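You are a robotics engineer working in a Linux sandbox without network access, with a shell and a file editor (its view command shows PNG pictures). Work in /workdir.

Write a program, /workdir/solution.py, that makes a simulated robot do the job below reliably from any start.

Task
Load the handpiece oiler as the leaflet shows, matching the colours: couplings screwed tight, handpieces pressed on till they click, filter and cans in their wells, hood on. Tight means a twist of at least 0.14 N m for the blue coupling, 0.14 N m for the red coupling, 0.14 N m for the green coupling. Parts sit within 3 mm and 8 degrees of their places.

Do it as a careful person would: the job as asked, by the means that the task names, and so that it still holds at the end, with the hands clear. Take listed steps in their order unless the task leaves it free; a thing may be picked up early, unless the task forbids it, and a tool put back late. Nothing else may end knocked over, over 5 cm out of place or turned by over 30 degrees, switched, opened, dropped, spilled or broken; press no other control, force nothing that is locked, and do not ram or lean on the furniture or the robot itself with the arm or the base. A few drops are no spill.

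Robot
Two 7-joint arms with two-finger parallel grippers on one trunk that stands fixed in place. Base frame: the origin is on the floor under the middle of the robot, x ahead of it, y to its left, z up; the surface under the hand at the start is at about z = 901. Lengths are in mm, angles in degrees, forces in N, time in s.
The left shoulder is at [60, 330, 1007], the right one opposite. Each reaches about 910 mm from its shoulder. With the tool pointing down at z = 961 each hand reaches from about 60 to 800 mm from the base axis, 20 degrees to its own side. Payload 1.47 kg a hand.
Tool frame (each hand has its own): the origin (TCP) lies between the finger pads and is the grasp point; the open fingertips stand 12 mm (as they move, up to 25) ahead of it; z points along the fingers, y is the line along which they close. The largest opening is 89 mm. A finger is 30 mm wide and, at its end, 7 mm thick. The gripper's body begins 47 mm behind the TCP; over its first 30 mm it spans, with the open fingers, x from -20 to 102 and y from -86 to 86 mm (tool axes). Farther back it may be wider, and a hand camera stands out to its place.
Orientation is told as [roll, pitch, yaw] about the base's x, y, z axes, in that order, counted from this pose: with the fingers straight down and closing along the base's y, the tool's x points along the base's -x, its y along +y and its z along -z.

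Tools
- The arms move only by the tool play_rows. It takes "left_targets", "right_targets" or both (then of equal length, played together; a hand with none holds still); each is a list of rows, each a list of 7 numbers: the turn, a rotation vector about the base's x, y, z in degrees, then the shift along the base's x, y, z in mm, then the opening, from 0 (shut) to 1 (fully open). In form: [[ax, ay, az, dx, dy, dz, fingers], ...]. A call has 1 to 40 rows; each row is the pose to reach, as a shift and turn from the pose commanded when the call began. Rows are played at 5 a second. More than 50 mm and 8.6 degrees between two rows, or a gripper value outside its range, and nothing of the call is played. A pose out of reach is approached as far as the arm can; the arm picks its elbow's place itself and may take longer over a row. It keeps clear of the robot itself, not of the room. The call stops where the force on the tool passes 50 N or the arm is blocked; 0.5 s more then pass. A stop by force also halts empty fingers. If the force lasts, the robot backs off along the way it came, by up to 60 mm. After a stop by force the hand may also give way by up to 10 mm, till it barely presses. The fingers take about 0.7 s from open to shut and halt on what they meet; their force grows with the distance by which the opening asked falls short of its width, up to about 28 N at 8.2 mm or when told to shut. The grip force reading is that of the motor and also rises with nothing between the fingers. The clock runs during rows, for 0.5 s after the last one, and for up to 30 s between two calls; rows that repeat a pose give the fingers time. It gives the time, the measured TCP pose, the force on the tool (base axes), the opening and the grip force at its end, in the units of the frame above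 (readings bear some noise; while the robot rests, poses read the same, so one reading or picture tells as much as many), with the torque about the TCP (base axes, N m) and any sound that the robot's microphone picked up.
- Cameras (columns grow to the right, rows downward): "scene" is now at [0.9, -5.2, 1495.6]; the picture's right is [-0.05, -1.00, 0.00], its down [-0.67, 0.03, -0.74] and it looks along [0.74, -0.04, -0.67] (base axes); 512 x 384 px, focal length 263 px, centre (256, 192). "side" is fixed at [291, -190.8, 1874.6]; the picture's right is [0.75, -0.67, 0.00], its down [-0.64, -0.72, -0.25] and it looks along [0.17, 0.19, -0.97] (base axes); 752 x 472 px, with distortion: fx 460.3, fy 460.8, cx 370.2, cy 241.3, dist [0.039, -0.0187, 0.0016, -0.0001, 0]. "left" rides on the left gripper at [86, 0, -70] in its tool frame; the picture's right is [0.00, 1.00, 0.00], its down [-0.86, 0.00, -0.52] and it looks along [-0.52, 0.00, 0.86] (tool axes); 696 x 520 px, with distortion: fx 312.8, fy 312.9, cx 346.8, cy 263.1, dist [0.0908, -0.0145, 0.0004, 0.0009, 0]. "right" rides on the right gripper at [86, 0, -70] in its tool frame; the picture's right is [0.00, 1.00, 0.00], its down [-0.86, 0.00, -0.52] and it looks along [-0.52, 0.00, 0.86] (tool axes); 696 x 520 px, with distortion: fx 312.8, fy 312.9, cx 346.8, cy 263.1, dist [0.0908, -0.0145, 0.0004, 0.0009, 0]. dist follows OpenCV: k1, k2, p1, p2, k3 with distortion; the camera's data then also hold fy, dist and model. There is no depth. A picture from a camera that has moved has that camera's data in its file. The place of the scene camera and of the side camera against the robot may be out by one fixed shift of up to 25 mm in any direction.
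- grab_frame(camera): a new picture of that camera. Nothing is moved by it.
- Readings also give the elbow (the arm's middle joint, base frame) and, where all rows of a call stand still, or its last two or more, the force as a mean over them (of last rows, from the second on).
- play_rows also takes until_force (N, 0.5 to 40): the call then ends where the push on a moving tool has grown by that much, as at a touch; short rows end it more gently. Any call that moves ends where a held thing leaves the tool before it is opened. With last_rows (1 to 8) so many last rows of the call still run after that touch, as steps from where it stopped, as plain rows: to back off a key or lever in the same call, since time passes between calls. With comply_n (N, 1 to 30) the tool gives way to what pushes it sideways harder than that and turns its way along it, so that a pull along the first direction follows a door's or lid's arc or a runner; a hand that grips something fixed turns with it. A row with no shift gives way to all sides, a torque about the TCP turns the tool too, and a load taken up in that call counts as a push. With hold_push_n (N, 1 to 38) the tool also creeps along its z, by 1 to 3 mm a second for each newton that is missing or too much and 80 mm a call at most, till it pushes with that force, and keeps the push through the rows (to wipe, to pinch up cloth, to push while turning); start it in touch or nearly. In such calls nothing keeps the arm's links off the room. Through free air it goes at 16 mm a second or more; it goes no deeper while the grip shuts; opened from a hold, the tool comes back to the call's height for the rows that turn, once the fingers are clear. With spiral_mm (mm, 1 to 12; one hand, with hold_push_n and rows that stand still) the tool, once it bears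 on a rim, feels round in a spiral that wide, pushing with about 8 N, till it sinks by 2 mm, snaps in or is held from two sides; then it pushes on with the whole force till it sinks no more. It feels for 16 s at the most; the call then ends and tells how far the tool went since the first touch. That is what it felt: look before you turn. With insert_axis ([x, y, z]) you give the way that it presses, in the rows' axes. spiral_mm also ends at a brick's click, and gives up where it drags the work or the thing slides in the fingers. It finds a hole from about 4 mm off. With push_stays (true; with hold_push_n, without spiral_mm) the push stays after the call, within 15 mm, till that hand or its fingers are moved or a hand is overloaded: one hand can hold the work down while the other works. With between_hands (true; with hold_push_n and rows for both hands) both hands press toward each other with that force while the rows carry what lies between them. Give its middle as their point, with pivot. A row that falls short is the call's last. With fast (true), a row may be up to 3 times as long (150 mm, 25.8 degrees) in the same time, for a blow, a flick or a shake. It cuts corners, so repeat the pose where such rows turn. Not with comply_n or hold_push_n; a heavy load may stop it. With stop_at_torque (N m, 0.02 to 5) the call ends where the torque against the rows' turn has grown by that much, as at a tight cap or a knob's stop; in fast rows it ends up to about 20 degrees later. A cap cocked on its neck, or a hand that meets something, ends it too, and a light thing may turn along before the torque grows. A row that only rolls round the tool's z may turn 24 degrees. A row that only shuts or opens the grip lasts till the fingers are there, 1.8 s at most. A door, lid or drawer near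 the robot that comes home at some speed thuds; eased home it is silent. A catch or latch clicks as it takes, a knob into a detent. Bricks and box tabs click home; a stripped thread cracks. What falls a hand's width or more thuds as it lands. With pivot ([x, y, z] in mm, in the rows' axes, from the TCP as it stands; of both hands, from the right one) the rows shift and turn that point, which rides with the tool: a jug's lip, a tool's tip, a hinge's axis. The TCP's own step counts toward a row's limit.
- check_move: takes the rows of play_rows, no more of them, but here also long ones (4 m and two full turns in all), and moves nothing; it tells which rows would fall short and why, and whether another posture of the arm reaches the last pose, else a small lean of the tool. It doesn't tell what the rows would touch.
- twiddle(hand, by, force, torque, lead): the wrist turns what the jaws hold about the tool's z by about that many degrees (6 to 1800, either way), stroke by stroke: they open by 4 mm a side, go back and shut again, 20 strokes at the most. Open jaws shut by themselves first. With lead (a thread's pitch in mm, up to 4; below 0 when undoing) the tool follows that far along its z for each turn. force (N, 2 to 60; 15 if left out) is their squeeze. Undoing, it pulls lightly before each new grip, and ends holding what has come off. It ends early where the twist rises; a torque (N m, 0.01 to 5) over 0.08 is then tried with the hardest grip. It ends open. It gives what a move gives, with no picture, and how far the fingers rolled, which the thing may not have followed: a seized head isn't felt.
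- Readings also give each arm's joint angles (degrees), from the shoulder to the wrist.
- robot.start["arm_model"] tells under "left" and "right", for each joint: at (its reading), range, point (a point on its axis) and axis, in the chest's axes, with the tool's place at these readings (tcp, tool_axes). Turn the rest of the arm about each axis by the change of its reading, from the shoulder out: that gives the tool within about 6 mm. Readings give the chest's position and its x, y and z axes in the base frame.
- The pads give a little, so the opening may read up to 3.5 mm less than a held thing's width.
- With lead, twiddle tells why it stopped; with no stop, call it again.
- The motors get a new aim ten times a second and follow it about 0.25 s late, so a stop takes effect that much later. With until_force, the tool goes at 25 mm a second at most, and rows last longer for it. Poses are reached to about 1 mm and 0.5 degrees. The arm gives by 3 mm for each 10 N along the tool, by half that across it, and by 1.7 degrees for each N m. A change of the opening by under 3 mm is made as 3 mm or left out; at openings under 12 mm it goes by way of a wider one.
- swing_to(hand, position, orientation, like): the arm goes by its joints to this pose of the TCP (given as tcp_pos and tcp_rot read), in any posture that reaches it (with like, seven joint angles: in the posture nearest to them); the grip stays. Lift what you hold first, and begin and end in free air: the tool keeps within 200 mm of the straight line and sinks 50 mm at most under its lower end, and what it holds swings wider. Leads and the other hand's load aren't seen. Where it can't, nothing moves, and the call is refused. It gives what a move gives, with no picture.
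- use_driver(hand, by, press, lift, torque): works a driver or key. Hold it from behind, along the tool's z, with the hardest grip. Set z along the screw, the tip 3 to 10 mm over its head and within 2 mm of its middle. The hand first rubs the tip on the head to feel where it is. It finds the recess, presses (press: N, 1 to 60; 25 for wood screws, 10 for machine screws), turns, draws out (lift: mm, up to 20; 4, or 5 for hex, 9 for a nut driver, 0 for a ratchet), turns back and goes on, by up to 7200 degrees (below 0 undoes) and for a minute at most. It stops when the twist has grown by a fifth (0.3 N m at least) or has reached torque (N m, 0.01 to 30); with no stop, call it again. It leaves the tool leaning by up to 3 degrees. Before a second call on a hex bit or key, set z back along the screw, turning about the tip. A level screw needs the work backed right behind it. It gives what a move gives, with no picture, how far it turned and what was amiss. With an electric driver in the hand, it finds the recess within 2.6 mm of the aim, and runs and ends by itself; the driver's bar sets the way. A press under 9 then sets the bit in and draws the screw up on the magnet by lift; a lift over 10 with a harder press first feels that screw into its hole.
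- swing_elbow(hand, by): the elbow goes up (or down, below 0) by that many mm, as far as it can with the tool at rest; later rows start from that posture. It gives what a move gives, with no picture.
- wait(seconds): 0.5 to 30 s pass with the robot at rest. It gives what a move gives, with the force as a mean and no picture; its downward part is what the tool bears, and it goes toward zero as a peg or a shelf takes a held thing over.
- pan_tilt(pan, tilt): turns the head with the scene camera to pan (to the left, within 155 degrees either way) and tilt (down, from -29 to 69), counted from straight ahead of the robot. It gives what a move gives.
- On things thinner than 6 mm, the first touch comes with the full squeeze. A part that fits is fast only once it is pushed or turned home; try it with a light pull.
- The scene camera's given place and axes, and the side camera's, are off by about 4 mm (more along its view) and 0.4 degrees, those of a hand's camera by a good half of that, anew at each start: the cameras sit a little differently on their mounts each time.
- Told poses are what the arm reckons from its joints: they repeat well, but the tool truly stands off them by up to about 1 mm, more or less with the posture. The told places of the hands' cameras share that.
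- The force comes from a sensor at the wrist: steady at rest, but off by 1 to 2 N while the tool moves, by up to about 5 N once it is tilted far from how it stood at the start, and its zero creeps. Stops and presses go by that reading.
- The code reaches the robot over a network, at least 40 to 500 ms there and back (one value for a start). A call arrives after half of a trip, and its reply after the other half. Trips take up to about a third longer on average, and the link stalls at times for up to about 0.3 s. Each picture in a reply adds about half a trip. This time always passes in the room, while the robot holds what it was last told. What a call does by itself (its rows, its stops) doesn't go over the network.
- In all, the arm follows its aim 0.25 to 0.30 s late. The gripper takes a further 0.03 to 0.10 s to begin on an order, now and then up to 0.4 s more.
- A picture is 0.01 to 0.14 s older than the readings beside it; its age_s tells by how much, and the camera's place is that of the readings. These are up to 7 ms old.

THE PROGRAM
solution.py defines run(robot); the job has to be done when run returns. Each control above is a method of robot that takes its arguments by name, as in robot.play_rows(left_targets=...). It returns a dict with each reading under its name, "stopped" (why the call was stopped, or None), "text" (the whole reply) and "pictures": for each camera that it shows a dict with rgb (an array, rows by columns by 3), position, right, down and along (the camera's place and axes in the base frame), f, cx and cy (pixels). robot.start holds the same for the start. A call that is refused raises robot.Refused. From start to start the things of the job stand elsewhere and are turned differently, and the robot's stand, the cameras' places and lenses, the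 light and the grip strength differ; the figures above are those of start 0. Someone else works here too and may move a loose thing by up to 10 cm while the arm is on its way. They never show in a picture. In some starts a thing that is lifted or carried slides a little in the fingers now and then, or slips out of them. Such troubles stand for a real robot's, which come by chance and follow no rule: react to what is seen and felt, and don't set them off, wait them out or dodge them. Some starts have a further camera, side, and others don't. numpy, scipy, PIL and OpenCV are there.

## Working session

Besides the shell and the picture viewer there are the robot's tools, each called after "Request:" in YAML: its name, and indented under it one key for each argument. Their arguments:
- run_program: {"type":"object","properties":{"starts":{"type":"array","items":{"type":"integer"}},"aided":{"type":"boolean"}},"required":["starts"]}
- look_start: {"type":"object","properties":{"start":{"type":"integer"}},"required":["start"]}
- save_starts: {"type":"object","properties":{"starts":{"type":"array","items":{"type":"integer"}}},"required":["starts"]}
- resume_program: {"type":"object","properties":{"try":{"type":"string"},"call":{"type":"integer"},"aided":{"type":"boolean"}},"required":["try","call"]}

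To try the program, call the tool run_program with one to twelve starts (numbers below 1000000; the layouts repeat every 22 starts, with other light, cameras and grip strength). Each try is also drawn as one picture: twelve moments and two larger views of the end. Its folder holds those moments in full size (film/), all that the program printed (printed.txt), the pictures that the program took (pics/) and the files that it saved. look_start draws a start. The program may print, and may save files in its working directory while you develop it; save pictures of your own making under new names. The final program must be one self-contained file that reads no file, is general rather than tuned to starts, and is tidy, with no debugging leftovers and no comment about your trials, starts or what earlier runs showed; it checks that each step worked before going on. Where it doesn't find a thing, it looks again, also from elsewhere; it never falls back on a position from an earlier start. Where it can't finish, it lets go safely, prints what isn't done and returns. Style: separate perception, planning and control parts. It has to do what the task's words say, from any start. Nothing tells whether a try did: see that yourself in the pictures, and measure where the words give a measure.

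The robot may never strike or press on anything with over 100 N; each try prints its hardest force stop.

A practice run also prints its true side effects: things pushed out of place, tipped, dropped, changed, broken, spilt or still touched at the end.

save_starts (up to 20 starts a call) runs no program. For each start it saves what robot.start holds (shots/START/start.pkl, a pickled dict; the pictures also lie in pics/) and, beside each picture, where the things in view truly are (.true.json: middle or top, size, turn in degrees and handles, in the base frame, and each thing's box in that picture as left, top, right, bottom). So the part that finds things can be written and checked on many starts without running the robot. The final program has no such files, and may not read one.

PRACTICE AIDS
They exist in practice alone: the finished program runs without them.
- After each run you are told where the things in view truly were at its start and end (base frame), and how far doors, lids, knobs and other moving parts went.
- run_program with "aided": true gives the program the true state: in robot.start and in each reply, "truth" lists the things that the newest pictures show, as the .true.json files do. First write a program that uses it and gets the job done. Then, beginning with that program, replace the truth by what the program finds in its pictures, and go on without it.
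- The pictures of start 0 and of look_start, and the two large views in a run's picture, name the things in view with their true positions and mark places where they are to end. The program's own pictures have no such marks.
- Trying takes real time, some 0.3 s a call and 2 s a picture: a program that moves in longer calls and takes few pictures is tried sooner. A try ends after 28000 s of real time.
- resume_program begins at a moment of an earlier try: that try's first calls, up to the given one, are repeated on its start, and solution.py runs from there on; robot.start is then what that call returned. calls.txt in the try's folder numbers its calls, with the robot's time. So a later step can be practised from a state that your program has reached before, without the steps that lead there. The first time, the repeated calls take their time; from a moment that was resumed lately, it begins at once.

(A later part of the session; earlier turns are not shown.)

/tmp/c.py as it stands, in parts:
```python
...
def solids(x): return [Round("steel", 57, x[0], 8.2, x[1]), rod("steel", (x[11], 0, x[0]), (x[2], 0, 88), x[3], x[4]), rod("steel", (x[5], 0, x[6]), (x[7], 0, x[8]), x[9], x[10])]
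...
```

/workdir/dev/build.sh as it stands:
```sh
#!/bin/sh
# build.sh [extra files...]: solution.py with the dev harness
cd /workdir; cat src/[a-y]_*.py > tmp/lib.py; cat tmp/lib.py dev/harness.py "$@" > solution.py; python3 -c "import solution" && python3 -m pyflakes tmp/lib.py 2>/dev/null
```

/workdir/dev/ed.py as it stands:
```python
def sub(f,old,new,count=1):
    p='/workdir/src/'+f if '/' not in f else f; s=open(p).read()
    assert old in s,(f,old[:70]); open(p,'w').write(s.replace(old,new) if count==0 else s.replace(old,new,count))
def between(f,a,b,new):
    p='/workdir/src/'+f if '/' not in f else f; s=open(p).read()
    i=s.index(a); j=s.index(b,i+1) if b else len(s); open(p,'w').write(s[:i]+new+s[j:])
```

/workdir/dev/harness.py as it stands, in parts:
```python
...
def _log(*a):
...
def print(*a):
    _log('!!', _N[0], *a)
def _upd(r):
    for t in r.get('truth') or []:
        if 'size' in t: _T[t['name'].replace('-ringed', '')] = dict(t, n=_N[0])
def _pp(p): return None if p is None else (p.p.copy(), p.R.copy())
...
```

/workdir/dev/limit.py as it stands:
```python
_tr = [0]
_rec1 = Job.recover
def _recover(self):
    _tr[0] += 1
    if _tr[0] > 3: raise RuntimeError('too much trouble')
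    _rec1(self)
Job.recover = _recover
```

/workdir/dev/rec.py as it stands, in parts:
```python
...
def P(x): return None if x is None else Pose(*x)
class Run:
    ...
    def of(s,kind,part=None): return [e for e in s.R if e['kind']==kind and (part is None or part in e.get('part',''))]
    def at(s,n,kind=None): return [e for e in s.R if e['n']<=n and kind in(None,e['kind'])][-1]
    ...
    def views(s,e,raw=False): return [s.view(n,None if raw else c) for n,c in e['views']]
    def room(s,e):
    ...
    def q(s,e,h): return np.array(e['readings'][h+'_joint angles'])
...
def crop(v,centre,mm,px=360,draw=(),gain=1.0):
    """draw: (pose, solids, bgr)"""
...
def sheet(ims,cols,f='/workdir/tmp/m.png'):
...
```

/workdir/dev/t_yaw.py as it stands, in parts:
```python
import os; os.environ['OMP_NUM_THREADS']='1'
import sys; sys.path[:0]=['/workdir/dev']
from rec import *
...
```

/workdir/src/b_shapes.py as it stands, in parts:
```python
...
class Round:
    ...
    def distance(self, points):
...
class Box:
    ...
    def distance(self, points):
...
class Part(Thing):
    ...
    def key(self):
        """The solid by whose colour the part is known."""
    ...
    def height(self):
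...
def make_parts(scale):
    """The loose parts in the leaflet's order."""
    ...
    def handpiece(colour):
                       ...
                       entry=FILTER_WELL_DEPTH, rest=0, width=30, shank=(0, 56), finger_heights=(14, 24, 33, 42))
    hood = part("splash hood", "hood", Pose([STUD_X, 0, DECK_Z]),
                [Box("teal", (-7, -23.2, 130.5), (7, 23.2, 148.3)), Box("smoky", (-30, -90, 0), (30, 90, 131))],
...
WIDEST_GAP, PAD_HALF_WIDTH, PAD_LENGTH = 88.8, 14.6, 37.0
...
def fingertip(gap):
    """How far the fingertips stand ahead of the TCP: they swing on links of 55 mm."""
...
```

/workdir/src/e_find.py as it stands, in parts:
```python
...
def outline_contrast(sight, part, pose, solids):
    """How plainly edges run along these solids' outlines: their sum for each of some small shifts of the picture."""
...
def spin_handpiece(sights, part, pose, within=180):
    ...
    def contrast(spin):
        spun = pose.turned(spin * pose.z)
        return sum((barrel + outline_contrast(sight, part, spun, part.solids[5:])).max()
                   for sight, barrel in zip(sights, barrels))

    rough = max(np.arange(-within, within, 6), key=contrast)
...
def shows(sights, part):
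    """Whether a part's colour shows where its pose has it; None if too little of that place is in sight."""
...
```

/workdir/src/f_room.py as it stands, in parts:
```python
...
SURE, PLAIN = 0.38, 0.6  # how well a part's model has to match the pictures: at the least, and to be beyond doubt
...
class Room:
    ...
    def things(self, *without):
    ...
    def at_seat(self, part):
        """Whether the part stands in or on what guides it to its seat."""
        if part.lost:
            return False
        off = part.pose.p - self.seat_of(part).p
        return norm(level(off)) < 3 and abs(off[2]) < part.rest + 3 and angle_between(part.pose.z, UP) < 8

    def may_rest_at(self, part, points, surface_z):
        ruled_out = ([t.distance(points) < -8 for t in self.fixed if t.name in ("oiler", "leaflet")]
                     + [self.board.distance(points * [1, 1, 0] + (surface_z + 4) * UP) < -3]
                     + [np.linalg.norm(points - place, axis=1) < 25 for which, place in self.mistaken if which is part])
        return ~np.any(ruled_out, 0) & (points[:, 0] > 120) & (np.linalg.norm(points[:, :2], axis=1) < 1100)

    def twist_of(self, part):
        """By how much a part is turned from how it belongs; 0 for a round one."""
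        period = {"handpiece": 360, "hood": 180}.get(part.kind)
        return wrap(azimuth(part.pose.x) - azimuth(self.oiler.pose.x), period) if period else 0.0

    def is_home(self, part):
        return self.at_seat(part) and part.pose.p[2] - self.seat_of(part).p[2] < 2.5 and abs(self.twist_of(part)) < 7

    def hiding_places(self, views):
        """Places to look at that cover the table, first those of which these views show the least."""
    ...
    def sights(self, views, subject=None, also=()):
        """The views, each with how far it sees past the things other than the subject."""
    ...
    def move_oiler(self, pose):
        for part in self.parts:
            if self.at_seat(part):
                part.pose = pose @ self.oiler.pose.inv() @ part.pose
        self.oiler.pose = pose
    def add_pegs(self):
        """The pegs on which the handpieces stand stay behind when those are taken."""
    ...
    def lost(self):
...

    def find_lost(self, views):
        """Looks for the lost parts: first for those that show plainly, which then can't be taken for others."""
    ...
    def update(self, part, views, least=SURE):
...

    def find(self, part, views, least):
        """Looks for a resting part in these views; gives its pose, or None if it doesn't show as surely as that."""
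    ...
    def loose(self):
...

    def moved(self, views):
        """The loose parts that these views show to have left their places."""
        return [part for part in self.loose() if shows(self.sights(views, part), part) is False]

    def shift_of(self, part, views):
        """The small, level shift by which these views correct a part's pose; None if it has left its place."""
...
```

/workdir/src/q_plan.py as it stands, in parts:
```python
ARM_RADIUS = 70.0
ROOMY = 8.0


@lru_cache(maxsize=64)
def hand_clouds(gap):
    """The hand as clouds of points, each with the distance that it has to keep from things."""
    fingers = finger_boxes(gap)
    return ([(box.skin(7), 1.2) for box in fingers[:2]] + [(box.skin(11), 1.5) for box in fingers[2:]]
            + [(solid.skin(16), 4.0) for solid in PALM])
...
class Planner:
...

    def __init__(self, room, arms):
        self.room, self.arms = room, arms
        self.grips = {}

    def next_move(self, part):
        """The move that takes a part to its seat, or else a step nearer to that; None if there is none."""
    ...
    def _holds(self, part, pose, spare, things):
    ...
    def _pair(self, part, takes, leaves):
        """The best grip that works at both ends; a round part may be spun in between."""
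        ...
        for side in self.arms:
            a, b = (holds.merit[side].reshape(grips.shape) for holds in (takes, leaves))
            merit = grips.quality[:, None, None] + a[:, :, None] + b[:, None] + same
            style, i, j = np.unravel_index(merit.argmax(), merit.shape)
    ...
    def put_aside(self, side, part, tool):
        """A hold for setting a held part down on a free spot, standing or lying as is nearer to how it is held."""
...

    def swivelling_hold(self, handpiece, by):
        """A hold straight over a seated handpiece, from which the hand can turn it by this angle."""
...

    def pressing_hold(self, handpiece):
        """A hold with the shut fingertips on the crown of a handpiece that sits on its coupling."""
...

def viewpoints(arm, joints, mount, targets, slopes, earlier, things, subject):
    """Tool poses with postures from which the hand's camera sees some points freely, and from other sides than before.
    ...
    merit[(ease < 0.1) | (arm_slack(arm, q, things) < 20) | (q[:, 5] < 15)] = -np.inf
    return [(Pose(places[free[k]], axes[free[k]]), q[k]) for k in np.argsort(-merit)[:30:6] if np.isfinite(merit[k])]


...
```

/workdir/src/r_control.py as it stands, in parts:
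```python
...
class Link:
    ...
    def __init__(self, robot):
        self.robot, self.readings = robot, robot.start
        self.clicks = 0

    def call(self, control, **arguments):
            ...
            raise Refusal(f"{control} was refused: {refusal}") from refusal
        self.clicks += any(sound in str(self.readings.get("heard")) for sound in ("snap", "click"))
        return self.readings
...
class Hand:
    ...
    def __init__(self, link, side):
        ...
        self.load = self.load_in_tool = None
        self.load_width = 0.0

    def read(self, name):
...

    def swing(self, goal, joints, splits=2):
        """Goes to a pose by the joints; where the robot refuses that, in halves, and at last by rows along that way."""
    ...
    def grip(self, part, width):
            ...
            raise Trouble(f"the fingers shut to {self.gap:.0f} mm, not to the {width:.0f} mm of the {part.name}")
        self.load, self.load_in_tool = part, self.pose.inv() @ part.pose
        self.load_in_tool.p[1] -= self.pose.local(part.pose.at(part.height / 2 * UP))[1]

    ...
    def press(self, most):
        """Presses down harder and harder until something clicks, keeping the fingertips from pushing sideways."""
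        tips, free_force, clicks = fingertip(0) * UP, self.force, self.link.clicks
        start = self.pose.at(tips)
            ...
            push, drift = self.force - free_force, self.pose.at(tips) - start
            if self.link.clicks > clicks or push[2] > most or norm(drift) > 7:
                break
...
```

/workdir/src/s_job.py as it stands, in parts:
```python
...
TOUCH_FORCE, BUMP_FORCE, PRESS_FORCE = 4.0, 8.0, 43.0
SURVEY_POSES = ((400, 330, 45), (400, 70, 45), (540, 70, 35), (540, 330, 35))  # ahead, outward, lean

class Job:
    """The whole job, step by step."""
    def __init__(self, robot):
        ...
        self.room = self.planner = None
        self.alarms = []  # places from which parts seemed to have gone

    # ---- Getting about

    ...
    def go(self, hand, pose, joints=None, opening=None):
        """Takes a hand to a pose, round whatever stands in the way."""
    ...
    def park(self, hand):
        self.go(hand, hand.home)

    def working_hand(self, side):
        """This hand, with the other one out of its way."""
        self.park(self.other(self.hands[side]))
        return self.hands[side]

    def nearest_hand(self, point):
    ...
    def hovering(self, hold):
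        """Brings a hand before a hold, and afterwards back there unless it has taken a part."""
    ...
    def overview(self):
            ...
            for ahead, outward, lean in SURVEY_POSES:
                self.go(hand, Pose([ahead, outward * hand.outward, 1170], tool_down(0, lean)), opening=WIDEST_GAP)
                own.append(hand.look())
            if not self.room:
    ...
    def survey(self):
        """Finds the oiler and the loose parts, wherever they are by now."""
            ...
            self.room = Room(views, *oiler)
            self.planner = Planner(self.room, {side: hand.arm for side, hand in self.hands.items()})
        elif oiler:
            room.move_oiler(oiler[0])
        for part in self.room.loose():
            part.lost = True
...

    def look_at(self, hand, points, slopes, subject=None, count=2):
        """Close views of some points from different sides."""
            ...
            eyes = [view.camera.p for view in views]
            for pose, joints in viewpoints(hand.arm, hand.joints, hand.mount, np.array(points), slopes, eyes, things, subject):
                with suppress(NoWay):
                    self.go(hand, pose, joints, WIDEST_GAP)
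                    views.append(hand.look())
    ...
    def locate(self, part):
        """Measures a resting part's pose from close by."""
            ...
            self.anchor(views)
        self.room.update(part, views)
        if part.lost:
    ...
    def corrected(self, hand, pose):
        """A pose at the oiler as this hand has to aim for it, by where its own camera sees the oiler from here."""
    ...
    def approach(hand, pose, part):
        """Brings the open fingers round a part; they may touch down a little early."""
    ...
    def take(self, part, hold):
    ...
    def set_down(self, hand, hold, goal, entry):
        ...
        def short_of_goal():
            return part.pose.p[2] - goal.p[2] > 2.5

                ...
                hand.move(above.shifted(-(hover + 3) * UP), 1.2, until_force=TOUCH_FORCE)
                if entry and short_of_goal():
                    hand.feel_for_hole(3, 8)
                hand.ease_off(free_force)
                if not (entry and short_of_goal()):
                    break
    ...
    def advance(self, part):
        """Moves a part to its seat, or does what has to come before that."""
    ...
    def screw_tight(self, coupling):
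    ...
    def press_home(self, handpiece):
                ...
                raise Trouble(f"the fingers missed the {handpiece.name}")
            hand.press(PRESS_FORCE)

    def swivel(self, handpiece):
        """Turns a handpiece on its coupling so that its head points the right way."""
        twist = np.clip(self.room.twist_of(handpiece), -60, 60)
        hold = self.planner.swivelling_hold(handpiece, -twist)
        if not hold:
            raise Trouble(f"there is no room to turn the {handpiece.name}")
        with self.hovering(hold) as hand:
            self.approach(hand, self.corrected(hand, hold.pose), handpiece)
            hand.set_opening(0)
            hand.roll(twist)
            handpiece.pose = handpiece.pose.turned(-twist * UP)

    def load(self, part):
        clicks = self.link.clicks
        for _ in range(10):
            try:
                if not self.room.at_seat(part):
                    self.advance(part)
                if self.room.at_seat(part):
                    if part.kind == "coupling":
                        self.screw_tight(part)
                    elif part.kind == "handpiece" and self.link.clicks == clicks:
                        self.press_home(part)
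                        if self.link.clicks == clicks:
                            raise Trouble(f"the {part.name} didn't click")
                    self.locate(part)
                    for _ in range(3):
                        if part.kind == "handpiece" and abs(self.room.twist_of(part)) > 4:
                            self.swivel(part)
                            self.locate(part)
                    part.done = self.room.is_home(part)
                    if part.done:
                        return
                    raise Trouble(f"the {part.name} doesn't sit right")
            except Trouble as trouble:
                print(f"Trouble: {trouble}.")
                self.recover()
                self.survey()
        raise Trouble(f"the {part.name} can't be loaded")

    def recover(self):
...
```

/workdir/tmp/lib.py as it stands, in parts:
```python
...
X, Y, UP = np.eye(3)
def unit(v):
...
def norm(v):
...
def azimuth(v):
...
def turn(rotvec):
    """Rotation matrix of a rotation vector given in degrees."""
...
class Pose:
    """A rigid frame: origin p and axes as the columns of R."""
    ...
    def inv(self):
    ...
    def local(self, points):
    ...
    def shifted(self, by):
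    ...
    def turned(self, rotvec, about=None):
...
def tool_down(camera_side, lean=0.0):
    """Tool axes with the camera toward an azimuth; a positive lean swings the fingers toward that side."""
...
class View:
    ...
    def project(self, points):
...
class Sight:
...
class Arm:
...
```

View /workdir/tmp/m.png

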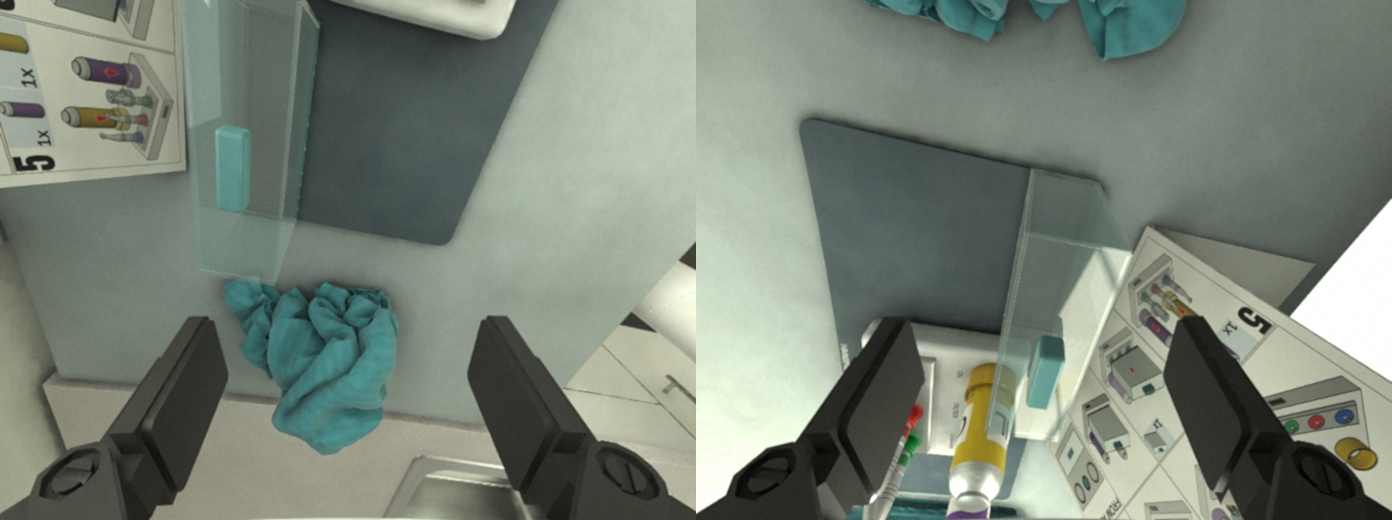

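```bash
cd /workdir && cat > /tmp/a.py <<'E'
import sys; sys.path[:0]=['/workdir/dev']
from rec import *
rp=lib.refine_part
def f(*a,**k):
    x=rp(*a,**k); print('   ',x[0].p,round(azimuth(x[0].x)),round(x[1],2),colour_match(a[0],a[1],[x[0]]).round(2).tolist()); return x
lib.refine_part=f
for run,n in(('015_start16',717),('015_start6',736)):
    r=Run(run); e=r.at(n,'find'); room=r.room(e); p=room.P['splash hood']; V=r.views(e)
    print(run,p.pose.p); room.find(p,V,SURE)
E
python3 /tmp/a.py; grep hood runs/015_start6/log.txt | cut -c1-200 | tail -12
```

```text
015_start16 [669.3 225.8 915.1]
    [670.1 227.2 914.5] 3 0.8 [0.93]
    [606.2  24.9 918.9] 91 0.91 [0.85]
    [596.4 301.8 943.8] -122 0.36 [0.46]
    [584.3 531.9 940.4] 130 0.31 [0.5]
    [815.4 402.5 941.1] -10 0.3 [0.47]
    [738.4 290.  942. ] -66 0.31 [0.37]
015_start6 [565.6   5.9 955.1]
    [626.8 253.8 915.6] 57 0.58 [0.76]
    [545.1  19.  914.9] -7 0.27 [0.3]
    [556.5 -41.2 914.9] -7 0.17 [0.13]
    [546.  421.4 937.2] 0 0.03 [0.06]
    [766.9 -36.4 905.5] 62 0.02 [0.02]
    [ 768.5 -112.   905.8] 51 0.03 [0.0]
    [627.  255.1 913.9] 58 0.58 [0.76]
    find splash hood foot [707.6 206.3 913.9] tilt 0.0 az 0 yaw -6.2 | TRUE(27) err [ 0.6  0.3 -1.8] tilt 0 yaw -7 (0.7s)
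====== 680 splash hood
    find splash hood foot [707.2 205.7 913.9] tilt 0.0 az 0 yaw -6.4 | TRUE(686) err [ 0.2 -0.3 -1.8] tilt 0 yaw -7 (0.2s)
    next_move splash hood: l lean 29 cam -6 open 64 -> l lean 29 cam -6 open 64 seat True merit 2.0 (0.5s)
    find_held splash hood sure 0.92 slid [ 4.6 -0.   2.8] 1.8 foot [567.3   4.7 972.4] tilt 2.0 az 170 yaw -6.8 seatoff [ 6.6 -0.2 19.4] | TRUE(706) err [ 3.7 -0.8  0.6] tilt 1 yaw -7 (0.1s)
    find_held splash hood sure 0.93 slid [ 4.6 -0.   2.8] 2.1 foot [566.    5.  971.8] tilt 2.3 az 169 yaw -6.5 seatoff [ 5.3  0.  18.8] | TRUE(718) err [ 4.  -0.4 -0. ] tilt 1 yaw -6 (0.1s)
    find splash hood foot [627.  255.1 913.9] tilt 0.0 az 0 yaw 58.1 | TRUE(731) err [ 67.  248.1 -40.8] tilt 0 yaw -7 (0.2s)
    next_move splash hood: l lean 29 cam 58 open 64 -> l lean 29 cam -6 open 64 seat True merit 2.0 (0.4s)
!! 736 Trouble: the splash hood isn't where it was.
    find splash hood foot [559.2   6.  952.9] tilt 0.0 az 0 yaw -6.8 seatoff [-1.6  0.2 -0.1] | TRUE(762) err [-0.8 -1.  -1.8] tilt 0 yaw -7 (1.0s)
    find splash hood foot [560.9   5.9 953. ] tilt 0.1 az 144 yaw -6.0 seatoff [0.2 0.3 0. ] | TRUE(771) err [ 0.8 -1.  -1.7] tilt 0 yaw -7 (0.1s)
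    load DONE splash hood (14.2s)
```

```bash
cd /workdir && cat > /tmp/a.py <<'E'
import sys; sys.path[:0]=['/workdir/dev']
from rec import *
ims=[]
for run,n in(('015_start16',717),('015_start6',736)):
    r=Run(run); e=r.at(n,'find'); room=r.room(e); p=room.P['splash hood']; V=r.views(e)
    pose=room.find(p,V,SURE)
    for v in V:
        print(v.camera.p,v.project(pose.at(p.key.middle)))
        if v.camera.local(pose.at(p.key.middle))[2]>20: ims.append(crop(v,pose.at(p.key.middle),60,300,[(pose,p.solids[:1],(0,0,255))]))
sheet(ims,4)
E
python3 /tmp/a.py
```

```text
[ 615.7  156.7 1260.7] [ 489.9 -413.1]
[ 626.   391.  1198.1] [221.8 515.2]
[ 631.3  -31.7 1305.2] [  8.8 458.2]
[ 564.   176.1 1238.8] [ 541.6 -241.6]
```

View /workdir/tmp/m.png

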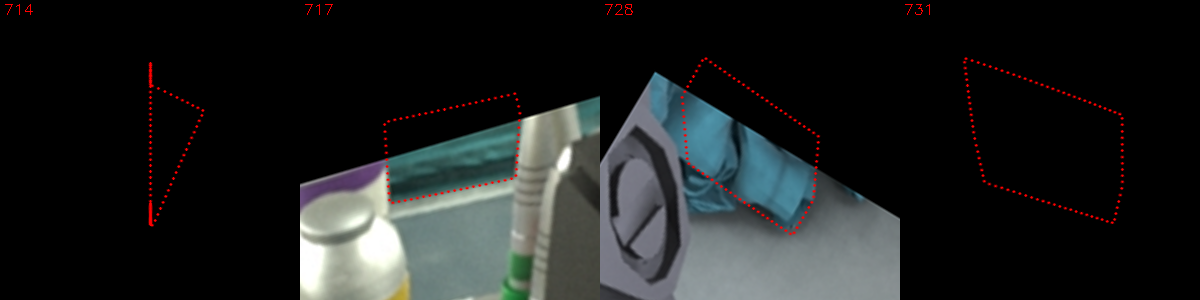

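```bash
cd /workdir && cat > /tmp/e.py <<'E'
import sys; sys.path[:0]=['/workdir/dev']
from ed import *
sub('e_find.py','''        return sum((barrel + outline_contrast(sight, part, spun, part.solids[5:])).max()
                   for sight, barrel in zip(sights, barrels))
''','''        necks, heads = ([outline_contrast(sight, part, spun, [solid]) for sight in sights] for solid in part.solids[5:])
        return (np.array(barrels) + 0.3 * np.array(necks) + heads).max(1).sum()
''')
between('f_room.py','    def may_rest_at(','    def twist_of','''    def may_rest_at(self, part, points, surface_z):
        """Where to look for a part: near its known place, or, if it is lost, wherever there is room."""
        if not part.lost:
            return part.distance(points) < 25
        ruled_out = ([t.distance(points) < -8 for t in self.fixed if t.name in ("oiler", "leaflet")]
                     + [self.board.distance(points * [1, 1, 0] + (surface_z + 4) * UP) < -3]
                     + [np.linalg.norm(points - place, axis=1) < 25 for which, place in self.mistaken if which is part])
        return ~np.any(ruled_out, 0) & (points[:, 0] > 120) & (np.linalg.norm(points[:, :2], axis=1) < 1100)

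''')
sub('f_room.py','abs(self.twist_of(part)) < 7','abs(self.twist_of(part)) < 8')
between('f_room.py','    def find_lost(','    def find(self','''    def update(self, parts, views):
        """Looks for these parts: first for those that show plainly, which then can't be taken for others."""
        missing = sorted(parts, key=lambda part: -part.height)
        for least in (PLAIN, PLAIN, SURE)[len(missing) == 1:]:
            for part in list(missing):
                pose = self.find(part, views, least)
                if pose:
                    part.pose, part.lost = pose, False
                    missing.remove(part)
        for part in missing:
            part.lost = True

''')
between('f_room.py','    def moved(self','    def shift_of','''    def moved(self, views):
        """The parts that these views show to have left their places."""
        return [part for part in self.parts if not part.lost and shows(self.sights(views, part), part) is False]

''')
# planner
sub('q_plan.py','''        self.grips = {}
''','''        self.grips = {}
        self.variety = 0.0  # by how much a choice may fall short of the best, so that a new attempt differs
''')
sub('q_plan.py','''            a, b = (holds.merit[side].reshape(grips.shape) for holds in (takes, leaves))
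''','''            a, b = (varied(holds.merit[side], self.variety).reshape(grips.shape) for holds in (takes, leaves))
''')
sub('q_plan.py','''ROOMY = 8.0

''','''ROOMY = 8.0
CHANCE = np.random.default_rng(0)


def varied(values, by):
    return values + by * (CHANCE.random(np.shape(values)) - 0.5)

''')
between('q_plan.py','    def swivelling_hold(','    def pressing_hold','''    def swivelling_move(self, handpiece, by):
        """A move that turns a handpiece on its coupling by this angle."""
        return self._pair(handpiece, *(self._holds(handpiece, handpiece.pose.turned(a * UP), 12, self.room.things(handpiece))
                                       for a in (0, by)))

''')
sub('q_plan.py','def viewpoints(arm, joints, mount, targets, slopes, earlier, things, subject):','def viewpoints(arm, joints, mount, targets, slopes, earlier, things, subject, variety):')
sub('q_plan.py','''    return [(Pose(places[free[k]], axes[free[k]]), q[k]) for k in np.argsort(-merit)[:30:6] if np.isfinite(merit[k])]
''','''    best = np.argsort(-varied(merit, variety))[:30:6]
    return [(Pose(places[free[k]], axes[free[k]]), q[k]) for k in best if np.isfinite(merit[k])]
''')
# job
f='s_job.py'
sub(f,'''SURVEY_POSES =''','''MOST_TROUBLES = 12  # in one step
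SURVEY_POSES =''')
sub(f,'''        self.alarms = []  # places from which parts seemed to have gone
''','''        self.alarms = []  # places from which parts seemed to have gone
        self.retrying = False
''')
sub(f,'''                self.go(hand, Pose([ahead, outward * hand.outward, 1170], tool_down(0, lean)), opening=WIDEST_GAP)
''','''                place = varied([ahead, outward * hand.outward, 1170], self.retrying * np.array([50, 70, 0]))
                self.go(hand, Pose(place, tool_down(0, lean)), opening=WIDEST_GAP)
''')
between(f,'        for part in self.room.loose():','    def look_at','''        for part in self.room.loose() + self.room.moved(views):
            part.lost = True
        self.room.update(self.room.lost(), views)
        for point in self.room.hiding_places(views):
            if self.room.lost():
                self.room.update(self.room.lost(), self.look_at(self.nearest_hand(point), [point], (10, 50)))
        for part in self.room.parts:
            part.done = part.done and (part.lost or self.room.at_seat(part))
        if not room:
            self.room.add_pegs()

''')
sub(f,'''            for pose, joints in viewpoints(hand.arm, hand.joints, hand.mount, np.array(points), slopes, eyes, things, subject):
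''','''            for pose, joints in viewpoints(hand.arm, hand.joints, hand.mount, np.array(points), slopes, eyes, things,
                                           subject, self.planner.variety):
''')
sub(f,'self.room.update(part, views)','self.room.update([part], views)')
sub(f,'return part.pose.p[2] - goal.p[2] > 2.5','return entry and part.pose.p[2] - goal.p[2] > min(entry / 2, 4)')
sub(f,'if entry and short_of_goal():','if short_of_goal():')
sub(f,'if not (entry and short_of_goal()):','if not short_of_goal():')
between(f,'    def swivel(self',None,'''    def swivel(self, handpiece):
        """Turns a handpiece that is still loose on its coupling until its head points the right way."""
        for _ in range(7):
            self.locate(handpiece)
            twist = self.room.twist_of(handpiece)
            if not self.room.at_seat(handpiece):
                break
            if abs(twist) < 4:
                return
            move = self.planner.swivelling_move(handpiece, -np.clip(twist, -45, 45))
            if not move:
                break
            with self.hovering(move.take) as hand:
                self.approach(hand, self.corrected(hand, move.take.pose), handpiece)
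                hand.set_opening(0)
                hand.move(move.leave.pose.shifted(hand.aim.p - move.take.pose.p))
                handpiece.pose = move.leave.pose @ move.take.pose.inv() @ handpiece.pose
                hand.set_opening(move.leave.opening)
                hand.move(hand.aim.shifted(move.leave.back.p - move.leave.pose.p))
        raise Trouble(f"the {handpiece.name} can't be turned the right way")

    # ---- The whole job

    def load(self, part, clicks):
        """Brings a part to its seat, fastens it and checks it. clicks is how many had been heard before its turn."""
        for _ in range(6):
            if not self.room.at_seat(part):
                self.advance(part)
        if not self.room.at_seat(part):
            raise Trouble(f"the {part.name} doesn't get to its place")
        if part.kind == "coupling":
            self.screw_tight(part)
        if part.kind == "handpiece" and self.link.clicks == clicks:
            self.swivel(part)
            self.press_home(part)
            if self.link.clicks == clicks:
                raise Trouble(f"the {part.name} didn't click")
        self.locate(part)
        if not self.room.is_home(part):
            raise Trouble(f"the {part.name} doesn't sit right")
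        part.done = True

    def free_hands(self):
        """Sets down what the hands hold."""
        for hand in self.hands.values():
            part = hand.load
            if part:
                hold = self.planner.put_aside(hand.side, part, hand.pose)
                if hold:
                    with suppress(NoWay):
                        self.go(hand, hold.lifted, hold.lifted_joints)
                hand.move(hand.aim.shifted((self.room.table.pose.p[2] - hand.aim.p[2]) * UP), 2, until_force=TOUCH_FORCE)
                hand.let_go(min(hand.gap + 20, WIDEST_GAP))
                hand.move(hand.aim.shifted((part.height + 20) * unit(UP - hand.aim.z)))

    def persist(self, step, *arguments):
        """Does a step; after a trouble it frees the hands, looks how things stand and tries again."""
        for troubles in range(MOST_TROUBLES):
            self.retrying = troubles > 0
            try:
                if troubles or not self.room:
                    self.free_hands()
                    self.survey()
                self.planner.variety = 0.1 * min(troubles, 4)
                return step(*arguments)
            except Trouble as trouble:
                print(f"Trouble: {trouble}.")
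        raise Trouble("too much went wrong")

    def rest(self):
        self.free_hands()
        for hand in self.hands.values():
            self.park(hand)

    def left_to_do(self):
        return [part for part in (self.room.parts if self.room else make_parts(1)) if part.lost or not part.done]

    def do(self):
        self.rest()
        self.persist(self.rest)
        for _ in range(2 * len(self.room.parts)):
            for part in self.left_to_do()[:1]:
                self.persist(self.load, part, self.link.clicks - part.done)
        self.persist(self.rest)


def run(robot):
    job = Job(robot)
    try:
        job.do()
    except Trouble as trouble:
        print(f"Giving up: {trouble}.")
    finally:
        with suppress(Trouble):
            job.rest()
        undone = ", ".join(part.name for part in job.left_to_do())
        print(f"Not loaded: {undone}." if undone else "The oiler is loaded.")
''')
E
python3 /tmp/e.py; sed -n '/def hovering/,/---- Looking/p' src/s_job.py; cat dev/moved.py | head -14
```

```text
    def hovering(self, hold):
        """Brings a hand before a hold, and afterwards back there unless it has taken a part."""
        hand = self.working_hand(hold.side)
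        self.go(hand, hold.back, hold.back_joints, hold.opening)
        try:
            yield hand
        finally:
            if not hand.load:
                hand.set_opening(hold.opening)
                hand.move(Pose(hand.aim.p + hold.back.p - hold.pose.p, hand.aim.R)
                          if hand.aim.p[2] < hold.pose.p[2] + 8 else Pose(hold.back.p, hand.aim.R))

    # ---- Looking
import sys; sys.path[:0]=['/workdir/dev']
from rec import *
for name in sys.argv[1:]:
  for d in sorted(glob.glob('/workdir/runs/'+name)):
    r=Run(d); last={}; out=[]; cur=''
    for e in r.R:
        if e['kind']=='load': cur=e['part']
        for n,t in e['truth'].items():
            if n in last and n!=cur and t['n']!=last[n]['n'] and (norm(np.subtract(t['centre'],last[n]['centre']))>(6.5 if t['n']<12 else 1.8) or abs(t['tilt']-last[n]['tilt'])>30 or (n=='handpiece oiler' and t['yaw']!=last[n]['yaw'])):
                out.append('%s %d-%d %s'%(n,last[n]['n'],t['n'],np.subtract(t['centre'],last[n]['centre']).astype(int)))
            last[n]=t
    print(os.path.basename(d),'; '.join(out))
```

```bash
cd /workdir && cat > /tmp/e.py <<'E'
import sys; sys.path[:0]=['/workdir/dev']
from ed import *
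f='q_plan.py'
between(f,'CHANCE = np','@lru_cache','''

class Variety:
    """Stirs numbers a little, and more after each trouble, so that a new attempt differs from the last."""

    def __init__(self):
        self.amount, self.chance = 0.0, np.random.default_rng(0)

    def stir(self, values, scale=1.0):
        return values + self.amount * np.asarray(scale) * (self.chance.random(np.shape(values)) - 0.5)


''')
sub(f,'''    def __init__(self, room, arms):
        self.room, self.arms = room, arms
        self.grips = {}
        self.variety = 0.0  # by how much a choice may fall short of the best, so that a new attempt differs
''','''    def __init__(self, room, arms, variety):
        self.room, self.arms, self.variety = room, arms, variety
        self.grips = {}
''')
sub(f,'varied(holds.merit[side], self.variety)','self.variety.stir(holds.merit[side])')
sub(f,'varied(merit, variety)','variety.stir(merit)')
f='r_control.py'
sub(f,'        self.clicks = 0\n','        self.clicked = False  # since a part was last taken\n')
sub(f,'self.clicks += any','self.clicked |= any')
sub(f,'tips, free_force, clicks = fingertip(0) * UP, self.force, self.link.clicks','tips, free_force = fingertip(0) * UP, self.force')
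sub(f,'self.link.clicks > clicks','self.link.clicked')
sub(f,'''        self.load, self.load_in_tool = part, self.pose.inv() @ part.pose
''','''        self.link.clicked = False
        self.load, self.load_in_tool = part, self.pose.inv() @ part.pose
''')
sub(f,'        self.load_width = 0.0\n','')
f='s_job.py'
sub(f,'MOST_TROUBLES = 12  # in one step','MOST_TROUBLES = 30')
sub(f,'        self.retrying = False\n','        self.variety = Variety()\n')
sub(f,'varied([ahead, outward * hand.outward, 1170], self.retrying * np.array([50, 70, 0]))','self.variety.stir([ahead, outward * hand.outward, 1170], (120, 200, 0))')
sub(f,'self.planner.variety):','self.variety):')
sub(f,'{side: hand.arm for side, hand in self.hands.items()})','{side: hand.arm for side, hand in self.hands.items()}, self.variety)')
sub(f,'''        self.go(hand, hand.home)
''','''        try:
            self.go(hand, hand.home)
        except NoWay:
            hand.draw_back(hand.aim.p[2] + 60, until_force=BUMP_FORCE)
            self.go(hand, hand.home)
''')
between(f,'                hand.move(Pose(hand.aim.p + hold.back.p','\n    # ---- Looking','''                hand.draw_back(hold.back.p[2])
''')
sub(f,'''                hand.set_opening(move.leave.opening)
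                hand.move(hand.aim.shifted(move.leave.back.p - move.leave.pose.p))
''','')
sub(f,'hand.move(hand.aim.shifted((part.height + 20) * unit(UP - hand.aim.z)))','hand.draw_back(hand.aim.p[2] + 60)')
sub('r_control.py','    def swing(self','''    def draw_back(self, height, **options):
        """Goes up and backward to a height."""
        back = UP - self.aim.z
        self.move(self.aim.shifted(back * max(height - self.aim.p[2], 0) / back[2]), **options)

    def swing(self''')
between(f,'    def load(self','    def free_hands','''    def load(self, part):
        """Brings a part to its seat, fastens it there and checks it."""
        for _ in range(6):
            if not self.room.at_seat(part):
                self.advance(part)
        if not self.room.at_seat(part):
            raise Trouble(f"the {part.name} doesn't get to its place")
        if part.kind == "coupling":
            self.screw_tight(part)
        if part.kind == "handpiece" and not self.link.clicked:
            self.swivel(part)
            self.press_home(part)
        self.locate(part)
        if not self.room.is_home(part):
            raise Trouble(f"the {part.name} doesn't sit right")
        part.done = True

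''')
sub(f,'''            hand.press(PRESS_FORCE)
''','''            hand.press(PRESS_FORCE)
        if not self.link.clicked:
            raise Trouble(f"the {handpiece.name} didn't click")
''')
between(f,'    def persist(self',None,'''    def rest(self):
        self.free_hands()
        for side in ("left", "right", "left"):
            with suppress(NoWay):
                self.park(self.hands[side])

    def left_to_do(self):
        return [part for part in (self.room.parts if self.room else make_parts(1)) if part.lost or not part.done]

    def do(self):
        """Loads part after part. After a trouble it frees the hands, looks how things stand and goes on from there."""
        for _ in range(MOST_TROUBLES):
            try:
                self.rest()
                self.survey()
                for part in self.left_to_do():
                    self.load(part)
                    self.variety.amount = 0.0
                return
            except (Trouble, ValueError, cv2.error) as trouble:
                print(f"Trouble: {trouble}.")
                self.variety.amount = min(self.variety.amount + 0.1, 0.4)


def run(robot):
    job = Job(robot)
    try:
        job.do()
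    finally:
        with suppress(Trouble):
            job.rest()
        undone = ", ".join(part.name for part in job.left_to_do())
        print(f"Not loaded: {undone}." if undone else "The oiler is loaded.")
''')
open('/workdir/dev/limit.py','w').write('MOST_TROUBLES = 6\n')
sub('/workdir/dev/harness.py','''    _log('!!', _N[0], *a)
''','''    _log('!!', _N[0], *a)
    import sys as _s
    if _s.exc_info()[1] is not None and not isinstance(_s.exc_info()[1], Trouble): _log('!! CRASH', _tb.format_exc()[-900:])
''')
E
python3 /tmp/e.py; sh dev/build.sh dev/limit.py; cat dev/t_plan.py; sed -n 1,50p dev/t_perc.py | grep -n "find_lost\|update\|\.find("
```

```text
import sys,time; sys.path[:0]=['dev','tmp']
from data import *
import lib
from lib import *
np.set_printoptions(precision=0,suppress=True,linewidth=170)
def lean(h): return '%s%d/%d'%(h.side[0],angle_between(h.pose.z,-UP),azimuth(h.pose.x))+(str(h.lifted_joints) if h.pose.z[2]>-.6 and len(sys.argv)==2 else '')
for s in [int(a) for a in sys.argv[1:]] or STARTS:
    L=calibrated(s,lib); T=L[-1]['truth']; t0=time.time(); d=pickle.load(open(f"shots/{s}/start.pkl",'rb'))
    chest=Pose(d['chest position'],np.array(d['chest axes']).T); arms={h:Arm(d['arm_model'][h],chest) for h in('left','right')}
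    V=[e['view'] for e in L if e['tag']=='survey']
    room=Room(V,*find_oiler(V,901))
    for part in room.parts:
        t=T[part.name.replace(' handpiece','-ringed handpiece')]
        if t['tilt']<3:
            R=turn(UP*(t['yaw']+90)); part.pose=Pose(np.r_[t['centre'][:2],min((room.table.pose.p[2]+k for k in (0,7.7,11.7)),key=lambda z:abs(z-t['foot_top_z'][0]))]-R[:,0]*3.5*(part.kind=='handpiece'),R)
    for part in room.parts:
        if part.pose is None: part.pose=room.find(part,V)
    t1=time.time(); P=Planner(room,arms); out=[]
    for part in room.parts:
        o=part.name[:1]+part.kind[:2]+':'
        p0=part.pose and (room.oiler.pose.local(part.centre),round(azimuth(part.pose.z)))
        for k in range(5):
            if part.pose is None: o+='UNSEEN'; break
            m=P.next_move(part)
            if not m: o+='FAIL'; break
            m.part.pose=m.leave.pose@m.take.pose.inv()@m.part.pose
            it=m.leave.pose.inv()@m.part.pose
            r=route(arms[m.take.side],m.take.lifted_joints,m.leave.lifted_joints,hand_clouds(part.width)+part_clouds(m.part,it),room.things(m.part),it.z if part.kind=='hood' else None)
            o+='%s[%s>%s %.1f r%s]'%(m.part.name if m.part is not part else '',lean(m.take),lean(m.leave)[1:],m.merit,len(r) if r else 'NONE')
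            if not r:
                a=arms[m.take.side]; q=np.linspace(m.take.lifted_joints,m.leave.lifted_joints,12); _,_,p,R=a.forward(q); print(q[[0,-1]],p[:,2],slack(hand_clouds(part.width)+part_clouds(m.part,it),p,R,room.things(m.part),35),arm_slack(a,q,room.things(m.part)))
            if m.to_seat: break
        part.pose=room.seat_of(part)
        if part.kind=='coupling': h,st=P.screwing_hold(part); o+=' s'+(lean(h)+'*%d'%st if h else 'NONE')
        if part.kind=='handpiece': h=P.pressing_hold(part); o+=' p'+(lean(h) if h else 'NONE')
        if o.count('[')!=1 or 'NONE' in o or 'FAIL' in o: out.append(o+str(p0))
    print(s,room.oiler.pose.p,'%.0f %.0f'%(t1-t0,time.time()-t1),*out,flush=True)
24:    room.find_lost(views)
41:        room.update(p,v); rep('C%d'%e2['n'],p,t,2.5)
```

```bash
cd /workdir && cat > /tmp/e.py <<'E'
import sys; sys.path[:0]=['/workdir/dev']
from ed import *
sub('f_room.py','''        """Whether the part stands in or on what guides it to its seat."""
        if part.lost:
            return False
''','''        """Whether the part stands in or on what guides it to its seat."""
        return not part.lost and self._last_seen_at_seat(part)

    def _last_seen_at_seat(self, part):
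        if part.pose is None:
            return False
''')
sub('f_room.py','''        if self.at_seat(part):
            pose, sureness = find_seated''','''        if self._last_seen_at_seat(part):
            pose, sureness = find_seated''')
sub('/workdir/dev/t_perc.py','room.find_lost(views)','room.update(room.lost(),views)')
sub('/workdir/dev/t_perc.py','room.update(p,v)','room.update([p],v)')
E
python3 /tmp/e.py; sh dev/build.sh dev/limit.py; cat > /tmp/a.py <<'E'
import os; os.environ['OMP_NUM_THREADS']='1'
import sys; sys.path[:0]=['/workdir/dev']
from rec import *
from multiprocessing import Pool
def one(d):
    r=Run(d); o=[]; last=None
    for e in r.of('find')+r.of('shift'):
        if e['views']==[] or e['n']==last: continue
        last=e['n']; room=r.room(e); p=room.P[e['part']]; V=r.views(e)
        m=[q.name for q in room.moved(V) if q is not p]
        if m: o.append((e['n'],m))
        if e['kind']=='find' and not p.lost:
            room.update([p],V)
            if p.lost: o.append((e['n'],'LOST',p.name))
    return d[-11:],o
with Pool(2) as pool:
    for x in pool.imap(one,sorted(glob.glob('/workdir/runs/015*'))): print(*x)
E
python3 /tmp/a.py
```

```text
/015_start0 []
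/015_start1 []
015_start12 []
015_start16 []
015_start18 []
015_start20 []
/015_start6 [(762, ['blue handpiece', 'red handpiece', 'green handpiece'])]
/015_start9 []
```

```bash
cd /workdir && cat > /tmp/e.py <<'E'
import sys; sys.path[:0]=['/workdir/dev']
from ed import *
sub('s_job.py','''        for part in self.room.loose() + self.room.moved(views):
            part.lost = True
        self.room.update(self.room.lost(), views)
''','''        self.room.review(views)
''')
sub('f_room.py','''    def update(self, parts''','''    def review(self, views):
        """Looks afresh for the loose parts, and then for any that have left their seats."""
        for in_doubt in (self.loose, partial(self.moved, views)):
            for part in in_doubt():
                part.lost = True
            self.update(self.lost(), views)

    def update(self, parts''')
E
python3 /tmp/e.py; sh dev/build.sh dev/limit.py
```

```text
(no output)
```

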